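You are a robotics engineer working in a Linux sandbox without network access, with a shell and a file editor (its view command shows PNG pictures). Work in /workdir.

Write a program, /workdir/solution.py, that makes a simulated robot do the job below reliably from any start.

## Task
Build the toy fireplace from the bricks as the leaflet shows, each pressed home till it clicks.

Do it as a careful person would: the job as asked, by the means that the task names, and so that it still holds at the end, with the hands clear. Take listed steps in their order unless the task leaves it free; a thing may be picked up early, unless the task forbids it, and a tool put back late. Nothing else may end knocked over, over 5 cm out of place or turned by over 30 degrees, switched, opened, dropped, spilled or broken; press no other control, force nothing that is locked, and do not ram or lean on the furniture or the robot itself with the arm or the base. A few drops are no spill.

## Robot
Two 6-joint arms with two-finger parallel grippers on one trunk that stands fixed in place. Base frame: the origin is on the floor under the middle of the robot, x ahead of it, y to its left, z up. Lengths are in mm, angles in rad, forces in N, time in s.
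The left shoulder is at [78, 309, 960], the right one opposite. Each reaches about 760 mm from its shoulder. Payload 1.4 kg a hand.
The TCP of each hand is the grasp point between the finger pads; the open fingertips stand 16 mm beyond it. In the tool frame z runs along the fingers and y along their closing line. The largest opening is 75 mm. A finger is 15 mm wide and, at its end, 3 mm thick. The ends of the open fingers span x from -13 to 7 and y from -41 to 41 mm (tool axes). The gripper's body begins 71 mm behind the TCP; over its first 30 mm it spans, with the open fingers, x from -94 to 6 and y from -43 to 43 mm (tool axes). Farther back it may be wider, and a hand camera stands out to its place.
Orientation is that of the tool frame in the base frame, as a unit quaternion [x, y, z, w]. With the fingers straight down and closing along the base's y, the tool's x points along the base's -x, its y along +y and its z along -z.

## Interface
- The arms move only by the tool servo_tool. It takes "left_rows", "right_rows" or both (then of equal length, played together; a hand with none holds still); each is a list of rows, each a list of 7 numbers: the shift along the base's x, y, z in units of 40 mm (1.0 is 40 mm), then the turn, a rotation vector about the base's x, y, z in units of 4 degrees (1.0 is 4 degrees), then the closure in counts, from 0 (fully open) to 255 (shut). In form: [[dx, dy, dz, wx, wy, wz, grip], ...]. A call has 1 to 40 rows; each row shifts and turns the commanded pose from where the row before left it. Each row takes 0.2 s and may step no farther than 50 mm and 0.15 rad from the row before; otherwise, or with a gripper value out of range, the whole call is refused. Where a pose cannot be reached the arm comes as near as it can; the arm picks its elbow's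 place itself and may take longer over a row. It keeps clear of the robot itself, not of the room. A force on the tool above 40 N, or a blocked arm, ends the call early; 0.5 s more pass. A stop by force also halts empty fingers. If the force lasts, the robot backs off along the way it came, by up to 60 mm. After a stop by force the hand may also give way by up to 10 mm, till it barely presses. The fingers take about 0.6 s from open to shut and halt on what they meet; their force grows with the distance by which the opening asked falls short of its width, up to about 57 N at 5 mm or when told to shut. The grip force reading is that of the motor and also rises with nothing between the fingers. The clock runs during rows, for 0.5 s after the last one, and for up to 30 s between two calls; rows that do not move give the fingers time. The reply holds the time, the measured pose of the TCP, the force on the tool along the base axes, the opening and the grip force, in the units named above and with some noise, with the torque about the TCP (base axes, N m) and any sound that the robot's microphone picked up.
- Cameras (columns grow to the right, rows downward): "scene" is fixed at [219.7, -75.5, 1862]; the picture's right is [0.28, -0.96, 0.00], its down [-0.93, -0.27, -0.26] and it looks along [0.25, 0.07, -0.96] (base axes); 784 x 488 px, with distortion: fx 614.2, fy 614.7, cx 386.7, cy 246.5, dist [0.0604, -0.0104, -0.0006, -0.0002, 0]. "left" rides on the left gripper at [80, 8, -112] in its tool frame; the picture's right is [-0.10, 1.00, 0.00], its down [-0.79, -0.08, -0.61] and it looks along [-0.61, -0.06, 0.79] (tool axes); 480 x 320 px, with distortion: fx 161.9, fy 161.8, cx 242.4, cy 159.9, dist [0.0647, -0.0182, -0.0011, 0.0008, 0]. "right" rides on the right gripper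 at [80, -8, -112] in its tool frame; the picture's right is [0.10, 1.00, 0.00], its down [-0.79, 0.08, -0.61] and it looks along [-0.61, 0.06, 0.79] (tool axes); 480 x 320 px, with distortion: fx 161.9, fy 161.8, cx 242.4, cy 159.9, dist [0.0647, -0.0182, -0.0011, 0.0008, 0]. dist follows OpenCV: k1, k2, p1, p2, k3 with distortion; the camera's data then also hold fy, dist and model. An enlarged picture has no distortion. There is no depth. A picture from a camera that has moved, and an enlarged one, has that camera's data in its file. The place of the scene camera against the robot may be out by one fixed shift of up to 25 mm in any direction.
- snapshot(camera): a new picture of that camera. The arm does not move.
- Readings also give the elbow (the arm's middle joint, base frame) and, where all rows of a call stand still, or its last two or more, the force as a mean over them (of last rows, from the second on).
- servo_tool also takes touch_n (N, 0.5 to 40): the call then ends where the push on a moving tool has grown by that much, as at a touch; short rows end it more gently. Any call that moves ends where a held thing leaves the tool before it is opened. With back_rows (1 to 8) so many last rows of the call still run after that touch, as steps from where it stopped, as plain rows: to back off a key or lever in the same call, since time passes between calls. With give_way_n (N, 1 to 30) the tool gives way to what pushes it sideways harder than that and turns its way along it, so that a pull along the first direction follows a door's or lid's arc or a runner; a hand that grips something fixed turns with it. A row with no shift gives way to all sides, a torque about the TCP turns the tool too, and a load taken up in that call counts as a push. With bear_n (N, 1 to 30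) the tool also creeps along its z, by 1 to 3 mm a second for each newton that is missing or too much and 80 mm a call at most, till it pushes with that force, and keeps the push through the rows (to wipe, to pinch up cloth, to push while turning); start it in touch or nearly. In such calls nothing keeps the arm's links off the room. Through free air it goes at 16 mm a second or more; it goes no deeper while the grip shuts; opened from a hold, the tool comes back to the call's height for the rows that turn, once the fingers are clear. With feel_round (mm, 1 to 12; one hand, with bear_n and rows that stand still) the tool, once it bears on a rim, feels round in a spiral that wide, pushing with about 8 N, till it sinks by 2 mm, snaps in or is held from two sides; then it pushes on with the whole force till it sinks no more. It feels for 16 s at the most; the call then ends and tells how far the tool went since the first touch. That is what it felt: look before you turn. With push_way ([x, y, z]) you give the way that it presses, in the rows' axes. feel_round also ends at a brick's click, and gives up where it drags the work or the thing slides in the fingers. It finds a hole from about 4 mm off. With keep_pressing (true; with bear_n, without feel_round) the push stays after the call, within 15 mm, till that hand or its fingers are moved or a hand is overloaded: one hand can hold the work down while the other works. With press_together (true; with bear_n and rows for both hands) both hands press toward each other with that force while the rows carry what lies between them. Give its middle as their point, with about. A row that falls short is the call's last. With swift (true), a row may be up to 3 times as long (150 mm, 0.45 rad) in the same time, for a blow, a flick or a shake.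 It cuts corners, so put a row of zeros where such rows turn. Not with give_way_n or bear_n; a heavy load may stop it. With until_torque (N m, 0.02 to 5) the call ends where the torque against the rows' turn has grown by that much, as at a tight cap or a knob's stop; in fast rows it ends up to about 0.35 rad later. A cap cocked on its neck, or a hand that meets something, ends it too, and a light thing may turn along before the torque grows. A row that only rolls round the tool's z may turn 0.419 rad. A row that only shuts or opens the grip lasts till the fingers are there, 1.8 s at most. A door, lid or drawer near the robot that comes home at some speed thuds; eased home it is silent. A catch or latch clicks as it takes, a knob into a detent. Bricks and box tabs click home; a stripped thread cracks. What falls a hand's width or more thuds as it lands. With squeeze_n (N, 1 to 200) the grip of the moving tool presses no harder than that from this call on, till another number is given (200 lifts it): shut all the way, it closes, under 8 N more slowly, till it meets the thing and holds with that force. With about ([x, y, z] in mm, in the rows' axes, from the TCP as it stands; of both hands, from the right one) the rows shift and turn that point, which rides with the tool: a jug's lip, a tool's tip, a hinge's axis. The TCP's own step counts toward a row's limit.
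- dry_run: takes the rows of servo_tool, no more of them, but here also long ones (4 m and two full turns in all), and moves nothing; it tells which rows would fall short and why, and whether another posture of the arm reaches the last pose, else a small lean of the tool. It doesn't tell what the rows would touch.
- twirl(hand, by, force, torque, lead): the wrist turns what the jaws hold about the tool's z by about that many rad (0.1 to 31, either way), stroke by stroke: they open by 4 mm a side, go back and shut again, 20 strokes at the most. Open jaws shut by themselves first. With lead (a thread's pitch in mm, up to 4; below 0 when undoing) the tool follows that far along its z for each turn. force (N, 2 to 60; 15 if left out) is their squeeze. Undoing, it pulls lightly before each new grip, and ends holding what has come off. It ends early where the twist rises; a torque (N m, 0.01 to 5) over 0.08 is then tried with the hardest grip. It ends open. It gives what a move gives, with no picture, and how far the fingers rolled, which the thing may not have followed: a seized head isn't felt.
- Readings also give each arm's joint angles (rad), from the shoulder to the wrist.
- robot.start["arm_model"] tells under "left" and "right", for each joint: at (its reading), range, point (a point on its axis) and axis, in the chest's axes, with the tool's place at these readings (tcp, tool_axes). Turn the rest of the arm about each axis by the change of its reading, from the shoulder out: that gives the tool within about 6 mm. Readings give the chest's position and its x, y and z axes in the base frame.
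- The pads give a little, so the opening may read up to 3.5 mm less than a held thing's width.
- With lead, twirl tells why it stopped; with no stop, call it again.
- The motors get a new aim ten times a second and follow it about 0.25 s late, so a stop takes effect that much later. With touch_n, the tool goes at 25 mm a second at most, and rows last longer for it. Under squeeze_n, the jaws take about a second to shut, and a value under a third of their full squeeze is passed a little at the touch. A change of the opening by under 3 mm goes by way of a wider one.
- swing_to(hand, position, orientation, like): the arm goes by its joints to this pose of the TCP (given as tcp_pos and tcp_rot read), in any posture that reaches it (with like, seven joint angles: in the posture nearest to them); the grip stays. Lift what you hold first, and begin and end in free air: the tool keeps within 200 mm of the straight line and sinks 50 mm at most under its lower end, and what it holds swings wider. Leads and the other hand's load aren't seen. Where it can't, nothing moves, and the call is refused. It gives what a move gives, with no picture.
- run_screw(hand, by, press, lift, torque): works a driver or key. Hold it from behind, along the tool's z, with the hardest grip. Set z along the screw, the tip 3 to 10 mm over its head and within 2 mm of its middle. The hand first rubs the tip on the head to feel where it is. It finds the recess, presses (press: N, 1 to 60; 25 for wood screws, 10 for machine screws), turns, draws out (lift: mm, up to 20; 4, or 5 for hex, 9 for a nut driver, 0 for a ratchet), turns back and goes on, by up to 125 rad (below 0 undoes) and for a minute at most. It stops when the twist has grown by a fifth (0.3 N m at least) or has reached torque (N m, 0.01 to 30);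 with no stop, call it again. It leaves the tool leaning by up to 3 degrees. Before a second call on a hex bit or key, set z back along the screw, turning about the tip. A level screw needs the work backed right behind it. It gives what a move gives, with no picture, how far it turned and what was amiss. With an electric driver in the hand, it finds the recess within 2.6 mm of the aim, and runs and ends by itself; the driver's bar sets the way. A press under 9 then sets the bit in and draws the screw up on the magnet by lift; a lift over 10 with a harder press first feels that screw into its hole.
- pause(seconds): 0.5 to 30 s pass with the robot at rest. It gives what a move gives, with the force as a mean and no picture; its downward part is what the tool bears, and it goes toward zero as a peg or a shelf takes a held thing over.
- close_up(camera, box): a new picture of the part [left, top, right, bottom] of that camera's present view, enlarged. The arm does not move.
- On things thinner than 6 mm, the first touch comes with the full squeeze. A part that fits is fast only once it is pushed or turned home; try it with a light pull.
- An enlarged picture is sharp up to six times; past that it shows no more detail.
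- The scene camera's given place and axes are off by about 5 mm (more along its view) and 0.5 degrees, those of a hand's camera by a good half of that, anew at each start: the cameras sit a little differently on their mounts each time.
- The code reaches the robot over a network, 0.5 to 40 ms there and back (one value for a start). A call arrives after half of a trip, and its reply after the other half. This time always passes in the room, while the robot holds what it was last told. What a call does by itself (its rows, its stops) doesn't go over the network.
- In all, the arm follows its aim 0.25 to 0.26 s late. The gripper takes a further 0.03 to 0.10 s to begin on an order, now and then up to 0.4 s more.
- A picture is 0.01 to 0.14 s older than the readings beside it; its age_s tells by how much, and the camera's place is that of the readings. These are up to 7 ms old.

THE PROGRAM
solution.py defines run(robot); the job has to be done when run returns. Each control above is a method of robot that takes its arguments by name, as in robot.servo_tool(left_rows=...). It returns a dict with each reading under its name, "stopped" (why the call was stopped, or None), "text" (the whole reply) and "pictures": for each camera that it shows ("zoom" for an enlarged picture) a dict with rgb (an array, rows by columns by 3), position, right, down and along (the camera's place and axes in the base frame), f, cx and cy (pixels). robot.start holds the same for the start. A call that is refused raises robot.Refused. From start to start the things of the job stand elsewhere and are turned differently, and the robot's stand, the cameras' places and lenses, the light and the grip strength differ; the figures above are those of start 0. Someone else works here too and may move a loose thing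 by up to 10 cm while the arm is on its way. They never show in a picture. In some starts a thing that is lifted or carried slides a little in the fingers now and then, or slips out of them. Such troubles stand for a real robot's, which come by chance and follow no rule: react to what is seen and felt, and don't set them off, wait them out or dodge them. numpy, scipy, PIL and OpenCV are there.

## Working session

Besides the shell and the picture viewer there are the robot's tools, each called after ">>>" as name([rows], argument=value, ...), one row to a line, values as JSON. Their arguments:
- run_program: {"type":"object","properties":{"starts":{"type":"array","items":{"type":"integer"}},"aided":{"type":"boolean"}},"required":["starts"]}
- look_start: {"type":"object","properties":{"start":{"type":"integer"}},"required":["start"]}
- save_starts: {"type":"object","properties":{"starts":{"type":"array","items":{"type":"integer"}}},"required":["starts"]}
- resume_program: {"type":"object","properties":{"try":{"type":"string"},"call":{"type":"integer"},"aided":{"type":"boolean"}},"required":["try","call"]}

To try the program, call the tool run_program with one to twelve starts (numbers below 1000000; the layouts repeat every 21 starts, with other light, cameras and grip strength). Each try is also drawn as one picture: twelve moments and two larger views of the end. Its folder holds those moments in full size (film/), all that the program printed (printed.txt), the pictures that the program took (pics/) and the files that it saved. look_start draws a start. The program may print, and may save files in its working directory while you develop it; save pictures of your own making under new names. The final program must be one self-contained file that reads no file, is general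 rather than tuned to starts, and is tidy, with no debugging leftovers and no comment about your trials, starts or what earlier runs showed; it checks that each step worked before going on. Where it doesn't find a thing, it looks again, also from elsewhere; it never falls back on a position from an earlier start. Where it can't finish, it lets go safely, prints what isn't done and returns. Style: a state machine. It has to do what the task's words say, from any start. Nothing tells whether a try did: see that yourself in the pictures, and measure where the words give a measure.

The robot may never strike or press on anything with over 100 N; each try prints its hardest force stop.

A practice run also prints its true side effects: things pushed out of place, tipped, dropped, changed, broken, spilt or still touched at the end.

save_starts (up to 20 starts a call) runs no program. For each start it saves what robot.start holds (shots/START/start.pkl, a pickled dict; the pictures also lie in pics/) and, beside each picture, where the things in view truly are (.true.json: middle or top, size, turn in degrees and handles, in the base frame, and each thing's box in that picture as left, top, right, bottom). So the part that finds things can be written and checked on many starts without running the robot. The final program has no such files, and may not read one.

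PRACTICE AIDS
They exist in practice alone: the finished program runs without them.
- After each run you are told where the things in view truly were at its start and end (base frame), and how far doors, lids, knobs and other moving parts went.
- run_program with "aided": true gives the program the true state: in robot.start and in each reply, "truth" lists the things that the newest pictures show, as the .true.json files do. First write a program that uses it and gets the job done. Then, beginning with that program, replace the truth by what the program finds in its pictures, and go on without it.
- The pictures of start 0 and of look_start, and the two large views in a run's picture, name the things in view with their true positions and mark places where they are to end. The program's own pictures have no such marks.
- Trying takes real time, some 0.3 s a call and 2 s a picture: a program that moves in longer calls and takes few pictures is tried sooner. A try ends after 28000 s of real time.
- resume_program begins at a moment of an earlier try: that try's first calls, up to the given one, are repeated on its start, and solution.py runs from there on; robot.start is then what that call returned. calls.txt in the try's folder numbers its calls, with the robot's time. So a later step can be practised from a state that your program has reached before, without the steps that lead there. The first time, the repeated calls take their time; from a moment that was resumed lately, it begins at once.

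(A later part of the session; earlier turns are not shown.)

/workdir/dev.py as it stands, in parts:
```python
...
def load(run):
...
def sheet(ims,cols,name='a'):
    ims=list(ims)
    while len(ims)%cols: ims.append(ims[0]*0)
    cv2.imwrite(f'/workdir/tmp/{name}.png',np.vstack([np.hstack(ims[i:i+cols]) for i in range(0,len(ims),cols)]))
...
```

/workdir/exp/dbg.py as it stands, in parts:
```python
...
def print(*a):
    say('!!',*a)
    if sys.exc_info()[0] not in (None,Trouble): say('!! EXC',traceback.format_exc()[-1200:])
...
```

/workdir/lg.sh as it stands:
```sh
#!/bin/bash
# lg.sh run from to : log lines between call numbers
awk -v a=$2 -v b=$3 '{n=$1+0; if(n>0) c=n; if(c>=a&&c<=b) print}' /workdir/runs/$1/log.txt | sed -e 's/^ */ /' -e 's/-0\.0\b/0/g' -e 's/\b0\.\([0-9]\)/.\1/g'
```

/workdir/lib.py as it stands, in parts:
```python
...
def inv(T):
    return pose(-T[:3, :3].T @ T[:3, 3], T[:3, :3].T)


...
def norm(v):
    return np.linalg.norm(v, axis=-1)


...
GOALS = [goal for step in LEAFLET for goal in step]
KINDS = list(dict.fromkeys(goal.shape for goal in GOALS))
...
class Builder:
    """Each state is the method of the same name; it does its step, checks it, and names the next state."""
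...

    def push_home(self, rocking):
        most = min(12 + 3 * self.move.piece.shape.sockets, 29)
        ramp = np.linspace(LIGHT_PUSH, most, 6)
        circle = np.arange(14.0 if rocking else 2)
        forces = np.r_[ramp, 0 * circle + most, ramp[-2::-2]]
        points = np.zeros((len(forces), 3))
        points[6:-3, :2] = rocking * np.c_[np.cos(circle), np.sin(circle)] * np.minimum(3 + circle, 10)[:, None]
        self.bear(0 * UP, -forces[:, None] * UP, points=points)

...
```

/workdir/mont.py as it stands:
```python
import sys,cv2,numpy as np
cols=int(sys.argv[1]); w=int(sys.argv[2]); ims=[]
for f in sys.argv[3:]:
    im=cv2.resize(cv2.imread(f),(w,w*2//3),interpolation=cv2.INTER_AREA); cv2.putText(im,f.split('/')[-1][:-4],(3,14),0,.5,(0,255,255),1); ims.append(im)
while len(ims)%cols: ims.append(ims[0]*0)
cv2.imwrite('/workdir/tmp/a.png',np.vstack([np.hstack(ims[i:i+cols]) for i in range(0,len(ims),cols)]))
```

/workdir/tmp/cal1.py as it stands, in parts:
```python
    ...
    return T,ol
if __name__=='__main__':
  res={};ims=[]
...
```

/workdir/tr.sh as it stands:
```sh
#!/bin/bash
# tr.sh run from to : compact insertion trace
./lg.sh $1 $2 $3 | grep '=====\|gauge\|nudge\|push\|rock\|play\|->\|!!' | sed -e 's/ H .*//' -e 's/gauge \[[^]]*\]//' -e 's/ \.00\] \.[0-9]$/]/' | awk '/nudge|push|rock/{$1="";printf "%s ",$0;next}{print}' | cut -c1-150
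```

```bash
cd /workdir && ./tr.sh 019_start14 0 330 | head -150
```

```text
 4 FIND_PLATE -> CALIBRATE
 35 CALIBRATE -> SURVEY
 80 SURVEY -> CHOOSE
 80 CHOOSE -> DRAG
 ===== 0 green base plate right spin 270 tilt 10 [0 3.5 8.2] [494 -60 83] [454 -60 113]
 92 DRAG -> CHOOSE
 92 CHOOSE -> PICK
 ===== 0 black 1x4 brick right spin 0 tilt 20 [-6.0 .0 9.9] [608 -203 -24] GOAL
 102 PICK -> CARRY
 108  [.94 1.52 10.86] [-.1 0 -.1] F -0 [457.5 -59.1 741.1] -70.3
 108 CARRY -> SEAT
 110  [.91 .49 6.81] [.0 0 0] F 1 [457.1 -58.2 740.9] -70.1
 112  [1.29 -.95 3.26] [0 -.1 .1] F 5 [457.6 -59.2 740.6] -70.3
 nudge [-.26 .19]  114  [.48 .67 3.00] [.5 .5 .4] F 4 [457.4 -58.6 740.6] -70.2
 push 0 []  116  [.58 .43 3.03] [.2 .5 -.2] F 6 [457.3 -58.3 739.7] -70.2
 nudge [-.37 -.07]  118  [.11 -.06 3.06] [.2 .3 .3] F 5 [457.5 -57.9 740.3] -70.1
 push 0 []  120  [.24 -.07 2.93] [.1 .6 .1] F 6 [457.0 -57.4 739.9] -70.1
 nudge [-.50 .04]  122  [-1.20 -2.00 3.45] [-.3 .2 .3] F 4 [457.2 -55.8 740.1] -70.1
 nudge [-.11 .29]  124  [-1.93 -.61 1.97] [.3 .1 .4] F 2 [459.0 -55.7 740.5] -70.4
 nudge [.13 .20]  126  [-2.08 -.59 1.81] [.6 -.6 .4] F 3 [460.5 -56.8 740.5] -70.5
 nudge [.22 .29]  128  [-2.17 -.57 1.70] [.6 -.6 .4] F 1 [463.7 -59.5 740.8] -70.5
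 131  [-2.06 -.56 2.11] [-1.7 -.6 .4] F -1 [464.7 -61.9 742.9] -70.6
 133  [-2.12 -.55 2.14] [-2.5 -.3 .3] F -1 [464.7 -64.2 744.7] -71.0
 135  [-2.10 -.57 2.18] [-2.6 .1 .3] F -2 [465.9 -66.7 747.0] -71.3
 139  [-2.24 -1.09 9.47] [6.0 .1 .4] F -1 [462.8 -68.9 741.1] -71.8
 139 gauge  [-2.24 -1.09 9.47] [6.0 .1 .4] F -1 [462.8 -68.9 741.1] -71.8
 nudge [.30 .10]  141  [1.44 -.43 3.42] [.1 -.6 0] F 2 [462.0 -69.1 740.8] -71.8
 nudge [-.22 .18]  143  [-.62 -1.52 2.85] [-.2 .2 .3] F 1 [462.8 -70.0 741.0] -72.0
 nudge [.05 .48]  145  [2.22 -5.59 3.97] [0 -.6 1.0] F 1 [465.7 -67.5 740.5] -72.9
 148  [-.83 1.49 8.38] [.6 .2 .1] F -0 [466.2 -67.9 740.9] -72.9
 150  [-.72 .49 6.74] [.3 .2 .1] F 0 [466.5 -68.0 740.9] -72.9
 152  [.62 -1.08 3.21] [-.1 -.2 -.2] F 4 [466.4 -67.8 740.5] -72.9
 nudge [-.16 .28]  154  [.30 2.07 2.94] [.5 .2 -.1] F 2 [466.0 -67.8 740.5] -72.9
 nudge [-.18 -.22]  156  [.42 -1.66 2.95] [-.2 .4 -.1] F 3 [465.7 -67.1 740.6] -72.7
 nudge [-.31 .29]  158  [-.51 -1.81 2.85] [-.2 .2 .3] F 2 [466.9 -67.2 740.7] -73.0
 nudge [-.25 .41]  160  [.91 -2.02 3.24] [.5 .1 .6] F 1 [468.8 -66.1 740.5] -73.6
 nudge [-.38 .47]  162  [1.51 -3.13 3.20] [-.2 .0 .1] F 1 [471.0 -64.9 740.4] -73.3
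 nudge [-.48 .56]  164  [-1.01 -4.01 1.18] [-.7 -.4 .5] F 1 [474.5 -65.9 740.5] -73.8
 165 SEAT -> None
 !! SEAT: the black 1x4 brick does not go onto its studs
 167 RECOVER -> CARRY
 172  [.43 .11 12.45] [.1 -.1 -.1] F 2 [474.4 -66.7 740.7] -73.8
 172 CARRY -> SEAT
 174  [1.10 -1.89 5.38] [-.4 -.2 -.1] F -1 [474.6 -66.6 741.0] -73.8
 176  [.29 -.66 5.27] [-.1 .0 0] F -1 [475.1 -66.5 741.1] -73.9
 178  [1.84 -.37 3.06] [-.2 -.1 -.1] F 1 [474.5 -66.8 740.6] -73.8
 nudge [-.32 .06]  180  [2.16 -.83 -1.51] [-.3 -.3 .3] F -1 [472.6 -66.9 741.1] -74.2
 nudge [-.39 .18]  182  [1.58 -1.75 .53] [-.2 -.1 .1] F -0 [472.6 -67.5 740.7] -74.2
 nudge [-.39 .39]  186  [1.77 13.78 -.56] [-.2 -.1 .1] F 0 [457.6 -72.1 741.0] -74.3
 186 gauge  [1.77 13.78 -.56] [-.2 -.1 .1] F 0 [457.6 -72.1 741.0] -74.3
 191  [3.09 7.54 5.67] [.1 .3 .3] F -0 [449.9 -72.2 741.3] -74.4
 191 gauge  [3.09 7.54 5.67] [.1 .3 .3] F -0 [449.9 -72.2 741.3] -74.4
 193  [-1.42 .53 6.58] [.3 .1 .1] F -2 [450.8 -72.6 741.8] -74.5
 195  [-1.35 .25 6.73] [.3 .1 .1] F -0 [451.2 -74.3 741.4] -74.6
 197  [-.63 -.23 3.23] [-.2 -.2 -.1] F 2 [450.9 -74.5 740.5] -74.6
 nudge [.30 .11]  199  [-.79 -.15 3.07] [-.3 -.2 0] F 4 [451.0 -74.9 740.3] -74.6
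 push 0 []  201  [-.65 -.20 2.79] [-.3 .7 -.2] F 7 [450.0 -73.8 739.9] -74.4
 nudge [.32 .26]  203  [-.31 .09 3.15] [.1 -.2 .3] F 4 [450.8 -74.2 740.6] -74.5
 push 0 []  205  [-.21 -.15 2.74] [-.1 .6 -.2] F 9 [450.2 -73.7 739.8] -74.4
 nudge [-.18 .18]  207  [-.04 -.01 3.06] [.3 .1 .1] F 3 [450.8 -74.2 740.6] -74.6
 push 0 []  209  [.03 -.08 2.79] [-.1 .6 -.1] F 7 [450.6 -73.3 739.7] -74.4
 nudge [-.25 .12]  211  [-.40 -1.02 3.09] [.0 0 -.1] F 4 [450.8 -73.3 740.5] -74.4
 push 0 []  213  [-.28 -1.07 2.85] [-.2 .5 -.3] F 7 [450.8 -73.0 739.8] -74.4
 nudge [-.06 .42]  215  [-.47 .94 3.01] [1.1 .1 .5] F 5 [453.6 -71.1 740.3] -75.1
 push 0 []  217  [-.44 .68 2.81] [.2 .5 -.1] F 9 [454.0 -71.6 739.5] -75.2
 nudge [-.04 -.13]  219  [-.38 -.01 2.97] [-.1 .0 .1] F 4 [454.6 -71.9 740.5] -75.2
 push 0 []  221  [-.30 -.19 2.77] [-.2 .6 -.4] F 6 [453.9 -70.9 740.0] -75.1
 224  [-.56 -1.51 5.31] [-.4 .2 -.1] F -1 [454.3 -70.4 741.2] -75.1
 226  [.29 -.43 6.18] [.0 -.1 -.1] F -1 [454.3 -70.7 741.2] -75.2
 228  [1.09 -1.84 3.48] [.0 -.3 -.2] F 2 [454.4 -71.2 740.5] -75.2
 nudge [-.16 .28]  230  [-.27 1.46 3.02] [.6 0 .3] F 3 [455.0 -71.4 740.6] -75.3
 nudge [-.07 -.23]  232  [.83 -2.87 3.44] [-.5 -.3 .2] F 3 [455.3 -71.1 740.4] -75.3
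 nudge [-.17 .31]  234  [-.75 1.78 2.86] [.8 .2 .5] F 2 [456.1 -71.3 740.9] -75.4
 nudge [-.10 -.22]  236  [1.87 -2.47 3.58] [-.5 -.5 .1] F 0 [455.9 -70.8 740.4] -75.4
 nudge [-.29 .26]  238  [.11 .47 2.85] [.2 .3 .3] F 2 [456.7 -69.9 740.4] -75.4
 push 0 []  240  [.14 .35 2.71] [.2 .5 .1] F 9 [456.0 -68.9 739.5] -75.2
 nudge [-.46 -.07]  242  [-2.85 .57 2.85] [.0 .3 .5] F 5 [456.8 -69.9 740.2] -75.4
 243 SEAT -> None
 !! SEAT: the black 1x4 brick does not go onto its studs
 245 RECOVER -> CARRY
 250  [.33 .11 11.08] [.0 -.1 .1] F 1 [457.1 -69.6 740.4] -75.4
 250 CARRY -> SEAT
 252  [.31 -.16 6.28] [.4 0 .1] F 0 [457.2 -69.4 740.9] -75.4
 254  [1.25 -.49 3.22] [0 -.3 .1] F 4 [456.9 -69.7 740.1] -75.4
 nudge [-.30 .12]  256  [.75 -.01 2.94] [0 .4 0] F 3 [457.6 -69.0 740.4] -75.4
 push 0 []  258  [.85 -.05 2.73] [-.3 .6 -.1] F 8 [456.6 -67.8 739.7] -75.2
 nudge [-.41 .09]  260  [-.98 -.06 2.78] [.2 .6 .1] F 4 [457.4 -67.5 740.4] -75.2
 push 0 []  262  [-1.10 -.07 2.64] [.1 .7 .1] F 7 [457.0 -66.9 739.7] -75.1
 nudge [.14 .11]  264  [-.99 .28 2.97] [.3 0 .3] F 4 [457.5 -67.6 740.2] -75.2
 push 0 []  266  [-.80 .05 2.66] [-.1 .7 -.3] F 9 [457.0 -67.2 739.3] -75.1
 nudge [.21 -.02]  268  [-.22 .73 3.03] [-.1 -.1 .0] F 4 [457.1 -66.9 740.2] -75.2
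 push 0 []  270  [-.10 .71 2.77] [.1 .4 0] F 7 [457.2 -67.0 739.9] -75.2
 nudge [-.18 -.21]  272  [-.01 -.75 2.96] [-.3 -.1 .1] F 4 [457.1 -66.7 740.3] -75.1
 push 0 []  274  [.17 -.75 2.75] [.1 .5 .0] F 8 [456.9 -66.7 739.7] -75.1
 nudge [-.32 .23]  276  [-.13 -.15 2.90] [.5 .5 -.2] F 4 [459.9 -64.7 740.1] -74.8
 push 0 []  278  [-.02 -.24 2.81] [.1 .6 -.3] F 8 [459.9 -64.8 739.5] -74.8
 281  [.35 .56 6.21] [-.1 .1 -.3] F 0 [459.7 -63.8 740.7] -74.7
 283  [1.31 -1.58 2.99] [0 .0 .1] F 3 [460.0 -64.2 740.6] -74.8
 nudge [-.22 .23]  285  [.62 .08 2.92] [.9 .3 .4] F 4 [461.4 -62.3 740.5] -74.8
 push 0 []  287  [.67 .02 2.71] [.5 .5 .1] F 8 [461.1 -62.2 739.5] -74.8
 nudge [-.41 .07]  289  [.52 .13 2.78] [.5 .5 .2] F 3 [461.6 -60.8 740.3] -74.7
 push 0 []  291  [.57 .04 2.80] [.2 .4 .1] F 5 [461.1 -60.3 739.6] -74.6
 nudge [-.50 .06]  293  [-1.87 -.49 1.61] [.3 .8 .3] F 4 [462.4 -59.1 740.3] -74.6
 nudge [.04 .15]  295  [-1.89 -.49 1.41] [.6 .1 .4] F 2 [464.6 -60.4 740.6] -74.6
 nudge [.13 .23]  297  [-1.94 -.46 1.39] [1.1 -.5 .2] F 1 [468.4 -62.1 740.6] -74.6
 nudge [.22 .32]  299  [-2.06 -.47 1.25] [.7 -.5 .2] F -1 [472.3 -66.4 741.0] -74.3
 302  [-2.13 -.56 1.31] [-1.3 -.4 .2] F -2 [474.4 -69.2 742.4] -74.4
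 304  [-2.16 -.60 1.51] [-3.1 -.3 .3] F -1 [474.7 -72.5 744.8] -74.6
 306  [-2.12 -.57 1.56] [-2.8 -.1 .2] F -2 [475.4 -74.1 747.2] -74.8
 308  [-2.32 -.40 1.62] [.6 .4 .2] F 0 [473.4 -74.7 745.9] -74.9
 nudge [.32 .05]  312  [-3.63 -1.95 11.22] [6.1 -.5 .6] F -2 [472.2 -80.4 740.8] -75.6
 312 gauge  [-3.63 -1.95 11.22] [6.1 -.5 .6] F -2 [472.2 -80.4 740.8] -75.6
 313 SEAT -> None
 !! SEAT: the black 1x4 brick does not go onto its studs
 315 RECOVER -> SET_DOWN
 play 316 right ["right hand out of reach, approached as far as the arm can: row 18 (row 18: the arm can't take that pose from this posture; short by 
 316 SET_DOWN -> None
 !! SET_DOWN: the right arm fell short
 318 RECOVER -> SET_DOWN
 play 319 right ["right hand out of reach, approached as far as the arm can: row 3 (row 3: the arm can't take that pose from this posture; short by 18
 319 SET_DOWN -> None
 !! SET_DOWN: the right arm fell short
 321 RECOVER -> SET_DOWN
 play 322 right ["right hand out of reach, approached as far as the arm can: row 3 (row 3: the arm can't take that pose from this posture; short by 16
 322 SET_DOWN -> None
 !! SET_DOWN: the right arm fell short
 324 RECOVER -> SET_DOWN
 play 325 right ["right hand out of reach, approached as far as the arm can: row 2 (row 2: the arm can't take that pose from this posture; short by 23
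 325 SET_DOWN -> None
 !! SET_DOWN: the right arm fell short
 327 RECOVER -> SET_DOWN
 play 328 right ["right hand out of reach, approached as far as the arm can: row 3 (row 3: the arm can't take that pose from this posture; short by 23
 328 SET_DOWN -> None
 !! SET_DOWN: the right arm fell short
 330 RECOVER -> SET_DOWN
 play 331 right ["right hand out of reach, approached as far as the arm can: row 3 (row 3: the arm can't take that pose from this posture; short by 20
```

```bash
cd /workdir && cat dev.py ns.py seg.sh; ./py ns.py 019 | tail -40
```

```text
import sys; sys.path.insert(0,'/workdir')
from lib import *
import lib
import pickle,time,types,json,glob,os
exec(open('/workdir/exp/rec.py').read())
def load(run):
    st,L=pickle.load(open(f'/workdir/runs/{run}/log.pkl','rb'))
    fs=sorted([f for f in glob.glob(f'/workdir/runs/{run}/pics/*.png') if not os.path.basename(f).startswith('000')],key=lambda f:int(os.path.basename(f).split('_')[0]))
    i=0
    for n,k,r in L:
        for c,p in (r.get('pictures') or {}).items():
            p['file']=fs[i] if i<len(fs) else None; i+=1
    if i!=len(fs): print('pictures',i,'files',len(fs))
    return st,L
def getpic(r):
    p=list(r['pictures'].values())[0]
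    return Picture(dict(p,rgb=cv2.imread(p['file'])[:,:,::-1]))
def survey(run):
    st,L=load(run); o=pickle.load(open(f'/workdir/runs/{run}/out.pkl','rb'))
    A={h:Arm(types.SimpleNamespace(start=st),h,[]) for h in ('left','right')}
    for h,a in A.items(): a.errors,a.eye=o['arms'][h]; a.width=46
    V=[]
    for d in o['pics']:
        p=getpic(L[d['call']][2]); a=A[d['side']]; V.append((d,p,a.camera_at(p.read@inv(a.mount)),a.screens()))
    return A,o['B'],V,st
def ids(run):
    st,L=load(run); S,I=pickle.load(open(f'/workdir/runs/{run}/snap.pkl','rb'))
    return {n:(getpic(L[n-1][2]),cam,[Solid(*s) for s in sc],col,place) for n,cam,sc,col,place in I}
def sheet(ims,cols,name='a'):
    ims=list(ims)
    while len(ims)%cols: ims.append(ims[0]*0)
    cv2.imwrite(f'/workdir/tmp/{name}.png',np.vstack([np.hstack(ims[i:i+cols]) for i in range(0,len(ims),cols)]))
def label(im,t): im=np.ascontiguousarray(im); cv2.putText(im,t,(3,14),0,.5,(0,255,255),1); return im
import sys,glob,re,numpy as np
np.set_printoptions(precision=2,suppress=True,linewidth=150)
N=[];P=[]
for pre in sys.argv[1:]:
  for d in sorted(glob.glob('/workdir/runs/%s*'%pre)):
    L=open(d+'/log.txt').read().split('\n'); g=None; last=None; pushed=False
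    for i,l in enumerate(L):
        if l.startswith('====='): name=' '.join(l.split()[2:4]); pushed=False
        if ' gauge ' in l:
            m=re.findall(r'\[([^\]]*)\]',l)
            if 'False' in l: g=None; last=None; continue
            new=np.array(m[1].split(),float) if len(m[1].split())==3 and len(m)>3 else None
            if new is None: continue
            F=float(re.search(r' F (\S+)',l).group(1))
            if last and g is not None: N.append((name,g,new,last[0],last[1],F))
            g=new; last=None
        if ' nudge ' in l: last=(float(l.split()[-1]),pushed)
        if re.search(r'\d push ',l):
            pushed=True
            ok='click' in l
            if not ok:
                for k in L[i+1:i+3]:
                    if ' gauge ' in k and 'False' not in k:
                        m=re.findall(r'\[([^\]]*)\]',k); ok=float(m[1].split()[2])<2; break
            if g is not None: P.append((name,g,ok))
print('pushes',len(P))
r=np.array([np.hypot(*p[1][:2]) for p in P]); z=np.array([p[1][2] for p in P]); ok=np.array([p[2] for p in P])
for z0,z1 in((0,3.2),(3.2,3.5),(3.5,3.9),(3.9,9)):
    print(z0,z1,[(a,'%d/%d'%(ok[m].sum(),m.sum())) for a,b in((0,.2),(.2,.35),(.35,.5),(.5,.7),(.7,2)) for m in [(r>=a)&(r<b)&(z>=z0)&(z<z1)]])
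for pushed in (False,True):
    print('after push' if pushed else 'fresh')
    for s in sorted(set(n[3] for n in N)):
        q=[n for n in N if n[3]==s and n[4]==pushed and np.hypot(*n[1][:2])>.4 and n[2][2]>2]
        if q:
            mv=np.array([-(n[2]-n[1])[:2]@n[1][:2]/np.hypot(*n[1][:2]) for n in q]); 
            print('  ',s,len(q),'before',np.median([np.hypot(*n[1][:2]) for n in q]).round(2),'moved',np.percentile(mv,[10,25,50,75,90]),'after',np.percentile([np.hypot(*n[2][:2]) for n in q],[25,50,75,90]),'F',np.median([n[5] for n in q]))
seg () 
{ 
    awk -v k=$2 '/^=====/{p=($2==k && /GOAL/)} p' runs/$1/log.txt | grep '=====\|gauge\|nudge\|push\|rock\|play\|SEAT ->' | sed -e 's/^ */ /' -e 's/-0\.0\b/0/g' -e 's/\b0\.\([0-9]\)/.\1/g' -e 's/ H .*//' -e 's/gauge \[[^]]*\]//' -e 's/nudge \[[^]]*\]/nudge/'
}
pushes 171
0 3.2 [(0, '39/42'), (0.2, '40/41'), (0.35, '21/23'), (0.5, '10/12'), (0.7, '8/17')]
3.2 3.5 [(0, '19/19'), (0.2, '10/10'), (0.35, '0/0'), (0.5, '1/1'), (0.7, '0/0')]
3.5 3.9 [(0, '0/0'), (0.2, '0/0'), (0.35, '1/2'), (0.5, '0/0'), (0.7, '0/0')]
3.9 9 [(0, '1/1'), (0.2, '1/1'), (0.35, '0/0'), (0.5, '0/0'), (0.7, '0/1')]
fresh
   0.2 1 before 1.94 moved [-0.05 -0.05 -0.05 -0.05 -0.05] after [1.99 1.99 1.99 1.99] F 6.0
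   0.3 106 before 1.57 moved [0.12 0.32 0.96 1.58 2.32] after [0.26 0.52 1.27 1.79] F 4.0
   0.4 42 before 1.39 moved [0.11 0.26 0.87 1.26 1.53] after [0.2  0.43 1.39 1.81] F 5.0
   0.5 13 before 1.4 moved [0.15 0.23 0.78 1.23 1.43] after [0.37 0.75 1.5  1.64] F 5.0
   0.6 10 before 1.34 moved [0.04 0.12 0.88 1.08 1.63] after [0.19 0.4  0.86 1.66] F 5.0
   0.7 3 before 1.73 moved [1.1  1.12 1.14 1.39 1.54] after [0.17 0.23 0.46 0.61] F 4.0
after push
   0.1 1 before 0.81 moved [0.61 0.61 0.61 0.61 0.61] after [0.38 0.38 0.38 0.38] F 4.0
   0.2 4 before 1.29 moved [0.25 0.44 2.5  4.58 4.79] after [0.96 2.01 3.02 3.06] F 3.5
   0.3 11 before 2.05 moved [-0.12  1.05  1.72  3.6   4.57] after [0.78 1.5  1.82 2.09] F 3.0
   0.4 8 before 0.81 moved [0.13 0.34 0.66 1.84 2.35] after [0.29 0.51 1.   1.3 ] F 4.0
   0.5 2 before 1.76 moved [-2.41 -1.98 -1.26 -0.54 -0.1 ] after [3.17 4.12 5.06 5.63] F 1.0
   0.6 1 before 2.22 moved [-1.26 -1.26 -1.26 -1.26 -1.26] after [3.48 3.48 3.48 3.48] F 1.0
```

```bash
cd /workdir && cat > tmp/t1.py <<'EOF'
from dev import *
st,L=load('019_start14')
for n in (110,112,114,118,124,126,128):
    r=L[n-1][2]; print(n,L[n-1][0])
    for t in r.get('truth') or []:
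        print('   ',{k:v for k,v in t.items() if k not in('box','handles')})
    if n>=112: break
EOF
./py tmp/t1.py; cat exp/rec.py
```

```text
110 close_up
    {'name': 'green base plate', 'centre': [455.0, -52.0, 745.0], 'size': [160.0, 96.0, 11.0], 'yaw': -69.0, 'tilt': 0, 'foot_top_z': [740.0, 751.0]}
    {'name': 'black one-by-four brick', 'centre': [601.0, 87.0, 752.0], 'size': [64.0, 16.0, 23.0], 'yaw': -166.0, 'tilt': 0, 'foot_top_z': [740.0, 763.0]}
    {'name': 'black one-by-four brick', 'centre': [495.0, -40.0, 766.0], 'size': [64.0, 16.0, 23.0], 'yaw': 110.0, 'tilt': 1, 'foot_top_z': [754.0, 778.0]}
    {'name': 'orange two-by-two sloped brick', 'centre': [444.0, -195.0, 752.0], 'size': [32.0, 32.0, 23.0], 'yaw': 41.0, 'tilt': 0, 'foot_top_z': [740.0, 763.0]}
    {'name': 'beige two-by-three building plate', 'centre': [366.0, -247.0, 745.0], 'size': [48.0, 32.0, 11.0], 'yaw': 143.0, 'tilt': 0, 'foot_top_z': [740.0, 751.0]}
    {'name': 'beige two-by-three building plate', 'centre': [346.0, -509.0, 745.0], 'size': [48.0, 32.0, 11.0], 'yaw': 18.0, 'tilt': 0, 'foot_top_z': [740.0, 751.0]}
    {'name': 'red two-by-two brick', 'centre': [410.0, 150.0, 752.0], 'size': [32.0, 32.0, 23.0], 'yaw': -68.0, 'tilt': 0, 'foot_top_z': [740.0, 763.0]}
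    {'name': 'red two-by-two brick', 'centre': [378.0, 32.0, 752.0], 'size': [32.0, 32.0, 23.0], 'yaw': 118.0, 'tilt': 0, 'foot_top_z': [740.0, 763.0]}
    {'name': 'red two-by-two brick', 'centre': [486.0, 98.0, 752.0], 'size': [32.0, 32.0, 23.0], 'yaw': 170.0, 'tilt': 0, 'foot_top_z': [740.0, 763.0]}
    {'name': 'red two-by-two brick', 'centre': [554.0, -566.0, 752.0], 'size': [32.0, 32.0, 23.0], 'yaw': -105.0, 'tilt': 0, 'foot_top_z': [740.0, 763.0]}
    {'name': 'white two-by-six arch brick', 'centre': [465.0, -429.0, 752.0], 'size': [96.0, 32.0, 23.0], 'yaw': -115.0, 'tilt': 0, 'foot_top_z': [740.0, 763.0]}
    {'name': 'white one-by-two brick', 'centre': [589.0, -499.0, 752.0], 'size': [32.0, 16.0, 23.0], 'yaw': 97.0, 'tilt': 0, 'foot_top_z': [740.0, 763.0]}
    {'name': 'white one-by-two brick', 'centre': [340.0, 224.0, 752.0], 'size': [32.0, 16.0, 23.0], 'yaw': -170.0, 'tilt': 0, 'foot_top_z': [740.0, 763.0]}
    {'name': 'brown two-by-four building plate', 'centre': [363.0, -129.0, 745.0], 'size': [64.0, 32.0, 11.0], 'yaw': -39.0, 'tilt': 0, 'foot_top_z': [740.0, 751.0]}
    {'name': 'brown two-by-four building plate', 'centre': [466.0, 183.0, 745.0], 'size': [64.0, 32.0, 11.0], 'yaw': -85.0, 'tilt': 0, 'foot_top_z': [740.0, 751.0]}
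    {'name': 'grey two-by-two sloped brick', 'centre': [434.0, -286.0, 752.0], 'size': [32.0, 32.0, 23.0], 'yaw': 145.0, 'tilt': 0, 'foot_top_z': [740.0, 763.0]}
112 close_up
    {'name': 'green base plate', 'centre': [455.0, -52.0, 745.0], 'size': [160.0, 96.0, 11.0], 'yaw': -69.0, 'tilt': 0, 'foot_top_z': [740.0, 751.0]}
    {'name': 'black one-by-four brick', 'centre': [601.0, 87.0, 752.0], 'size': [64.0, 16.0, 23.0], 'yaw': -166.0, 'tilt': 0, 'foot_top_z': [740.0, 763.0]}
    {'name': 'black one-by-four brick', 'centre': [493.0, -41.0, 763.0], 'size': [64.0, 16.0, 23.0], 'yaw': 110.0, 'tilt': 1, 'foot_top_z': [750.0, 775.0]}
    {'name': 'orange two-by-two sloped brick', 'centre': [444.0, -195.0, 752.0], 'size': [32.0, 32.0, 23.0], 'yaw': 41.0, 'tilt': 0, 'foot_top_z': [740.0, 763.0]}
    {'name': 'beige two-by-three building plate', 'centre': [366.0, -247.0, 745.0], 'size': [48.0, 32.0, 11.0], 'yaw': 143.0, 'tilt': 0, 'foot_top_z': [740.0, 751.0]}
    {'name': 'beige two-by-three building plate', 'centre': [346.0, -509.0, 745.0], 'size': [48.0, 32.0, 11.0], 'yaw': 18.0, 'tilt': 0, 'foot_top_z': [740.0, 751.0]}
    {'name': 'red two-by-two brick', 'centre': [410.0, 150.0, 752.0], 'size': [32.0, 32.0, 23.0], 'yaw': -68.0, 'tilt': 0, 'foot_top_z': [740.0, 763.0]}
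    {'name': 'red two-by-two brick', 'centre': [378.0, 32.0, 752.0], 'size': [32.0, 32.0, 23.0], 'yaw': 118.0, 'tilt': 0, 'foot_top_z': [740.0, 763.0]}
    {'name': 'red two-by-two brick', 'centre': [486.0, 98.0, 752.0], 'size': [32.0, 32.0, 23.0], 'yaw': 170.0, 'tilt': 0, 'foot_top_z': [740.0, 763.0]}
    {'name': 'red two-by-two brick', 'centre': [554.0, -566.0, 752.0], 'size': [32.0, 32.0, 23.0], 'yaw': -105.0, 'tilt': 0, 'foot_top_z': [740.0, 763.0]}
    {'name': 'white two-by-six arch brick', 'centre': [465.0, -429.0, 752.0], 'size': [96.0, 32.0, 23.0], 'yaw': -115.0, 'tilt': 0, 'foot_top_z': [740.0, 763.0]}
    {'name': 'white one-by-two brick', 'centre': [589.0, -499.0, 752.0], 'size': [32.0, 16.0, 23.0], 'yaw': 97.0, 'tilt': 0, 'foot_top_z': [740.0, 763.0]}
    {'name': 'white one-by-two brick', 'centre': [340.0, 224.0, 752.0], 'size': [32.0, 16.0, 23.0], 'yaw': -170.0, 'tilt': 0, 'foot_top_z': [740.0, 763.0]}
    {'name': 'brown two-by-four building plate', 'centre': [363.0, -129.0, 745.0], 'size': [64.0, 32.0, 11.0], 'yaw': -39.0, 'tilt': 0, 'foot_top_z': [740.0, 751.0]}
    {'name': 'brown two-by-four building plate', 'centre': [466.0, 183.0, 745.0], 'size': [64.0, 32.0, 11.0], 'yaw': -85.0, 'tilt': 0, 'foot_top_z': [740.0, 751.0]}
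    {'name': 'grey two-by-two sloped brick', 'centre': [434.0, -286.0, 752.0], 'size': [32.0, 32.0, 23.0], 'yaw': 145.0, 'tilt': 0, 'foot_top_z': [740.0, 763.0]}


import pickle, time
class Rec:
    def __init__(s, robot):
        s._r=robot; s.start=robot.start; s.Refused=robot.Refused; s.log=[]
    def __getattr__(s,name):
        def f(**k):
            r=getattr(s._r,name)(**k)
            q=dict(r)
            if q.get('pictures'):
                q['pictures']={c:dict(p,rgb=None) for c,p in q['pictures'].items()}
            s.log.append((name,k,q))
            return r
        return f
    def save(s): pickle.dump((s.start,s.log),open('log.pkl','wb'))
np.set_printoptions(precision=2,suppress=True,linewidth=170)
def tw(T): return to_twist(T)/[1,1,1,DEG,DEG,DEG]
def extra(t): return [l for l in t.split('\n') if l and not l.startswith(('left_','right_','time','chest')) and 'allow a turn' not in l]
def draw(fits,name,k=2):
    pic=fits[0].outline.picture
    im=cv2.resize(pic.rgb[:,:,::-1],None,fx=k,fy=k,interpolation=cv2.INTER_CUBIC)
    for f in fits:
        if not len(f.outline): continue
        _,px,_=f.outline.drawn(f.T)
        for p,v in zip(px,f.support):
            q=((p+.5)*k-.5).round().astype(int)
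            if 0<=q[0]<im.shape[1]-1 and 0<=q[1]<im.shape[0]-1: im[q[1]:q[1]+2,q[0]:q[0]+2]=(255,255,0) if v>.3 else (255,0,255)
    if name: cv2.imwrite(name+'.jpg',im)
    return im
```

```bash
cd /workdir && ./lg.sh 019_start14 92 126 | cut -c1-200; ./py mont.py 2 900 runs/019_start14/0104_hand.jpg runs/019_start14/0112_gauge.jpg runs/019_start14/0124_gauge.jpg runs/019_start14/0100_sight.jpg 2>&1 | tail -1; ls runs/019_start14/*.jpg | head -12
```

```text
 92 model [.92] [458.7 -60.4 740.7] 109.8
 92 DRAG -> CHOOSE
 92 CHOOSE -> PICK
 ===== 0 black 1x4 brick right spin 0 tilt 20 [-6.0 .0 9.9] [608 -203 -24] GOAL
 94 sight [.90] [1.0 3.0 34.3 0 -.1 .4] z -1.2
 96 sight [.82] [-3.4 0 15.7 -.1 .1 .1] z -1.3
 98 sight [.85] [2.2 2.0 18.3 .1 -.3 .0] z -1.1
 100 sight [.86] [1.1 -1.2 .4 0 0 .0] z -.8
 102 PICK -> CARRY
 104 hand [.78] [-1.2 .3 -.2 .3 -.3 0] w 14.6
 105 model [.87] [457.4 -58.9 740.4] -70.3
 108 gauge [.85 .80] [.94 1.52 10.86] [-.1 0 -.1] F -0 [457.5 -59.1 741.1] -70.3 H [-1.2 .4 -.2 .4 -.4 .0]
 108 CARRY -> SEAT
 110 gauge [.85 .80] [.91 .49 6.81] [.0 0 0] F 1 [457.1 -58.2 740.9] -70.1 H [-1.1 .4 -.2 .4 -.4 .0]
 112 gauge [.84 .79] [1.29 -.95 3.26] [0 -.1 .1] F 5 [457.6 -59.2 740.6] -70.3 H [-1.0 .5 -.3 .5 -.5 .1]
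 113 nudge [-.26 .19 .00] .3
 114 gauge [.84 .80] [.48 .67 3.00] [.5 .5 .4] F 4 [457.4 -58.6 740.6] -70.2 H [-1.0 .5 -.3 .5 -.5 .1]
 115 push 0 []
 116 gauge [.84 .79] [.58 .43 3.03] [.2 .5 -.2] F 6 [457.3 -58.3 739.7] -70.2 H [-1.0 .5 -.2 .6 -.7 .1]
 117 nudge [-.37 -.07 .00] .4
 118 gauge [.84 .80] [.11 -.06 3.06] [.2 .3 .3] F 5 [457.5 -57.9 740.3] -70.1 H [-1.0 .5 -.2 .6 -.7 .2]
 119 push 0 []
 120 gauge [.84 .80] [.24 -.07 2.93] [.1 .6 .1] F 6 [457.0 -57.4 739.9] -70.1 H [-1.0 .5 -.2 .7 -1.0 .1]
 121 nudge [-.50 .04 .00] .5
 122 gauge [.84 .79] [-1.20 -2.00 3.45] [-.3 .2 .3] F 4 [457.2 -55.8 740.1] -70.1 H [-.8 .6 -.2 .8 -1.1 .2]
 123 nudge [-.11 .29 .00] .3
 124 gauge [.84 .80] [-1.93 -.61 1.97] [.3 .1 .4] F 2 [459.0 -55.7 740.5] -70.4 H [-.8 .5 -.2 .7 -1.2 .2]
 125 nudge [.13 .20 .00] .2
 126 gauge [.84 .79] [-2.08 -.59 1.81] [.6 -.6 .4] F 3 [460.5 -56.8 740.5] -70.5 H [-.7 .5 -.3 .7 -1.2 .1]
runs/019_start14/0082_model.jpg
runs/019_start14/0084_model.jpg
runs/019_start14/0086_model.jpg
runs/019_start14/0092_model.jpg
runs/019_start14/0094_sight.jpg
runs/019_start14/0096_sight.jpg
runs/019_start14/0098_sight.jpg
runs/019_start14/0100_sight.jpg
runs/019_start14/0104_hand.jpg
runs/019_start14/0105_model.jpg
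runs/019_start14/0108_gauge.jpg
runs/019_start14/0110_gauge.jpg
```

View /workdir/tmp/a.png

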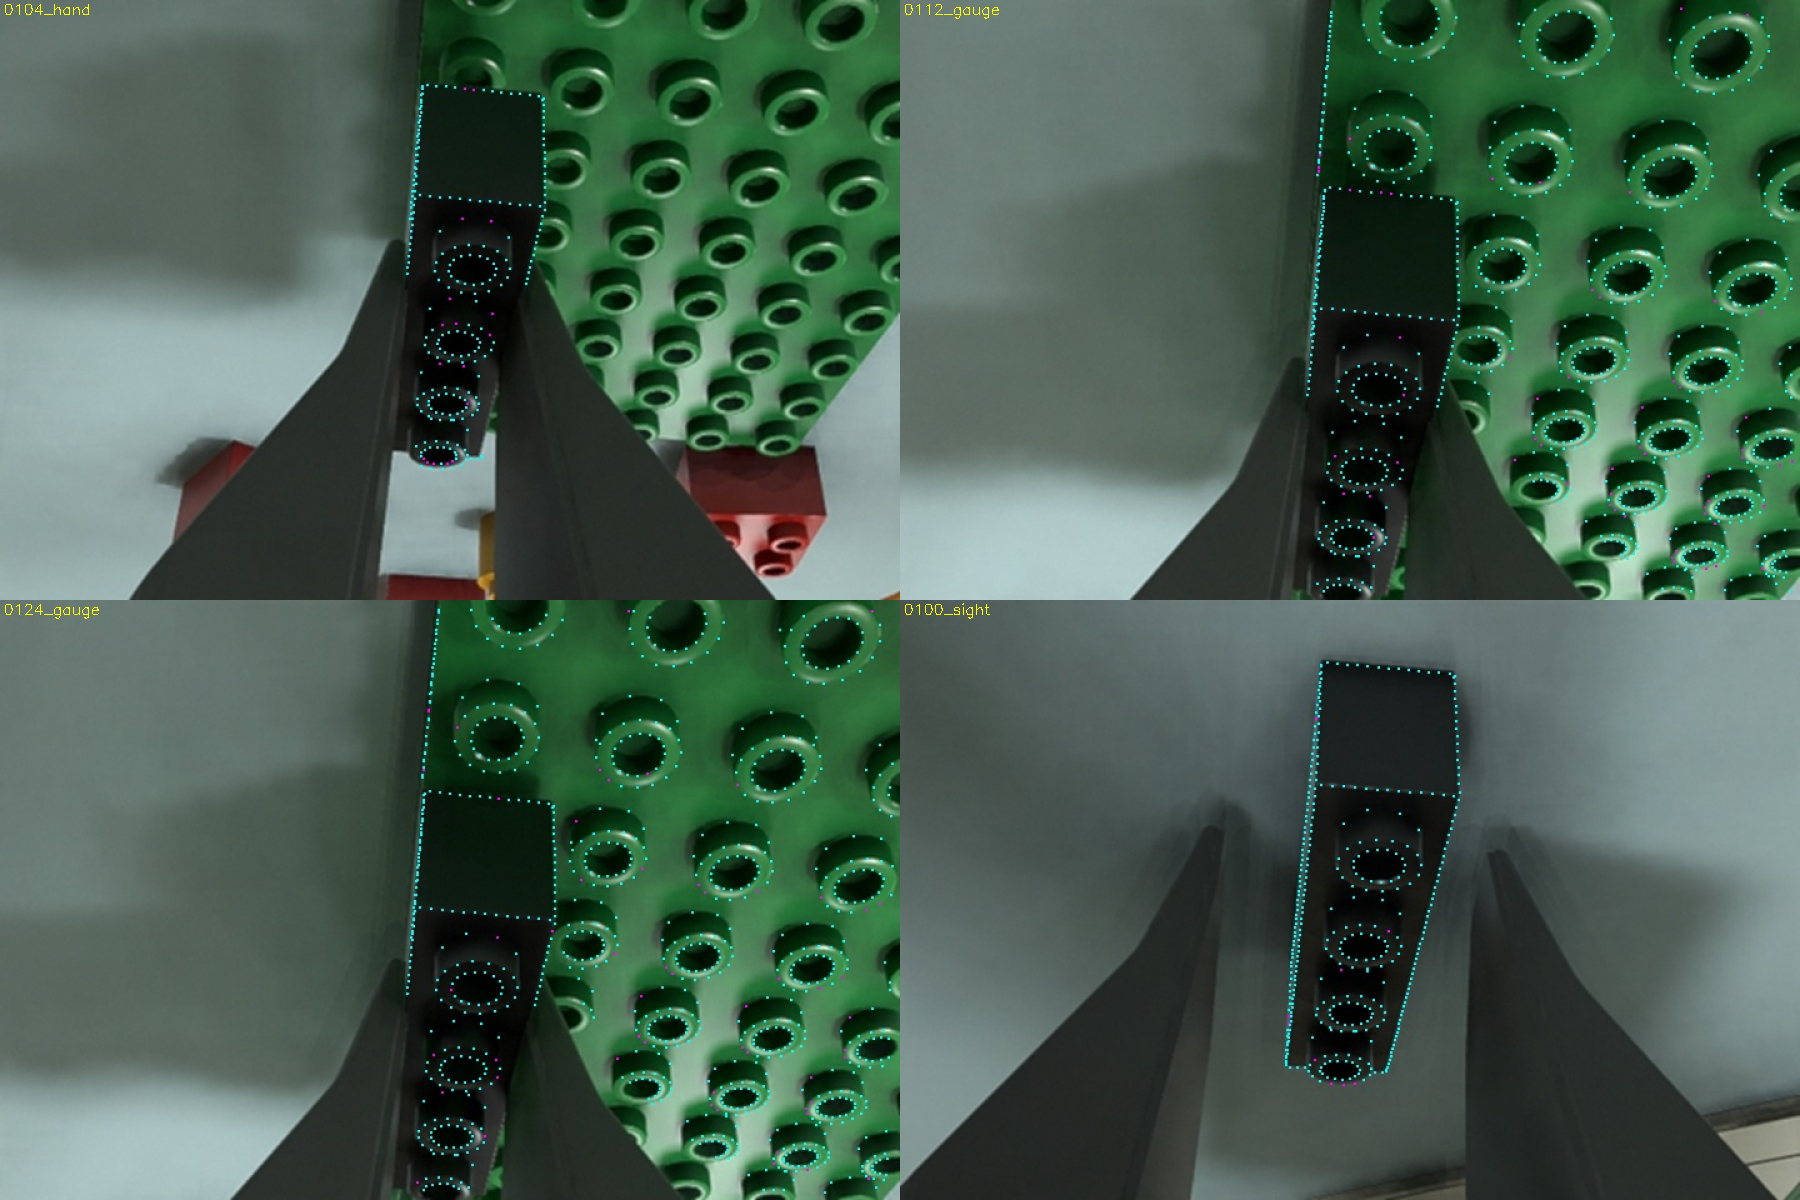

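```bash
cd /workdir && nproc && cp lib.py tmp/lib019.py && cat > replay.py <<'EOF'
"""replay.py RUN : runs lib's Builder on the logged replies, records the insertions -> tmp/ins_RUN.pkl"""
from dev import *
class End(BaseException): pass
class Fake:
    class Refused(Exception): pass
    def __init__(s,run): s.start,s.L=load(run); s.n=0
    def __getattr__(s,name):
        def f(**k):
            if s.n>=len(s.L): raise End
            n,kk,r=s.L[s.n]; s.n+=1
            if n!=name: print('diverged at',s.n,n,name); raise End
            r=dict(r)
            if r.get('pictures'): r['pictures']={c:dict(p,rgb=cv2.imread(p['file'])[:,:,::-1]) for c,p in r['pictures'].items()}
            return r
        return f
def hook(cls,name,after):
    old=getattr(cls,name)
    def new(self,*a,**k):
        r=old(self,*a,**k); after(self,r,*a,**k); return r
    setattr(cls,name,new)
if __name__=='__main__':
    run=sys.argv[1]; F=Fake(run); E=[]
    def g(b,r,*a,**k):
        m=b.move; arm=m.arm
        E.append(dict(t='gauge',n=F.n,off=r,move=id(m),goal=GOALS.index(m.goal),holding=m.holding,tilt=m.grasp and m.grasp.tilt,cam=inv(b.base)@arm.camera,target=m.target,piece=inv(arm.eye)@m.held,built=[GOALS.index(x) for x in b.site.built],eye=arm.eye,width=arm.width,force=arm.force,base=b.base,caller=sys._getframe(2).f_code.co_name,clicked=b.clicked,side=arm.side,read=arm.read))
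    hook(Builder,'gauge',g)
    hook(Builder,'nudge',lambda b,r,a,p:E.append(dict(t='nudge',n=F.n,aside=a)))
    hook(Builder,'push_home',lambda b,r,k:E.append(dict(t='rock' if k else 'push',n=F.n,clicked=b.clicked)))
    hook(Builder,'choose',lambda b,r:E.append(dict(t='choose',n=F.n)))
    try: Builder(F).run()
    except End: pass
    print(run,F.n,len(F.L)); pickle.dump(E,open(f'tmp/ins_{run}.pkl','wb'))
EOF
time (ls runs | grep ^019 | xargs -P 5 -n1 ./py replay.py 2>&1 | cut -c1-150 | tail -40)
```

```text
2
Still running in the background as job /tmp/bash_jobs.1000/2d5c3b0a9d45 (pid 6205).
```

```bash
cd /workdir && tail -30 /tmp/bash_jobs.1000/2d5c3b0a9d45/stdout | grep 019_; cat /tmp/bash_jobs.1000/2d5c3b0a9d45/stderr; cat > tmp/h1.py <<'EOF'
from dev import *
def episodes(pat='019'):
    out=[]
    for f in sorted(glob.glob('tmp/ins_%s*.pkl'%pat)):
        cur=[]
        for e in pickle.load(open(f,'rb'))+[dict(t='choose')]:
            if e['t']=='choose':
                if cur: out.append((f[8:-4],cur))
                cur=[]
            else: cur.append(e)
    return out
if __name__=='__main__':
    W=600;H=330; ims=[]
    EP=episodes()
    for kind in KINDS:
        im=np.full((H,W,3),255,np.uint8)
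        P=lambda r,z:(int(20+r*130),int(H-10-(z+1)*48))
        for z in range(-1,6): cv2.line(im,P(0,z),P(5,z),(220,220,220)); cv2.putText(im,str(z),P(-.15,z),0,.4,(0,0,0))
        for r in range(0,5): cv2.line(im,P(r,-1),P(r,6),(220,220,220))
        k=0
        for run,ep in EP:
            if GOALS[ep[0]['goal']].shape is not kind: continue
            k+=1; col=tuple(int(c) for c in np.random.default_rng(k).integers(0,220,3)); last=None
            for i,e in enumerate(ep):
                if e['t']=='gauge' and e['caller']=='feel' and e['holding']:
                    p=P(norm(e['off'][:2]),e['off'][2]); nxt=ep[i+1] if i+1<len(ep) else {}
                    cv2.circle(im,p,3,col,-1)
                    if nxt.get('t')=='push': cv2.circle(im,p,6,(0,160,0) if nxt['clicked'] else (0,0,255),1)
                    if last: cv2.line(im,last,p,col)
                    last=p
        cv2.putText(im,kind.name,(300,15),0,.5,(0,0,0)); ims.append(im)
    sheet(ims,3)
EOF
./py tmp/h1.py
```

```text
019_start14 333 333
019_start1 711 711
019_start11 723 723
019_start10 791 791
019_start12 797 797
019_start17 843 843
019_start18 700 700
019_start4 700 700
019_start5 950 950

real	9m40.461s
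user	17m42.927s
sys	0m11.696s
```

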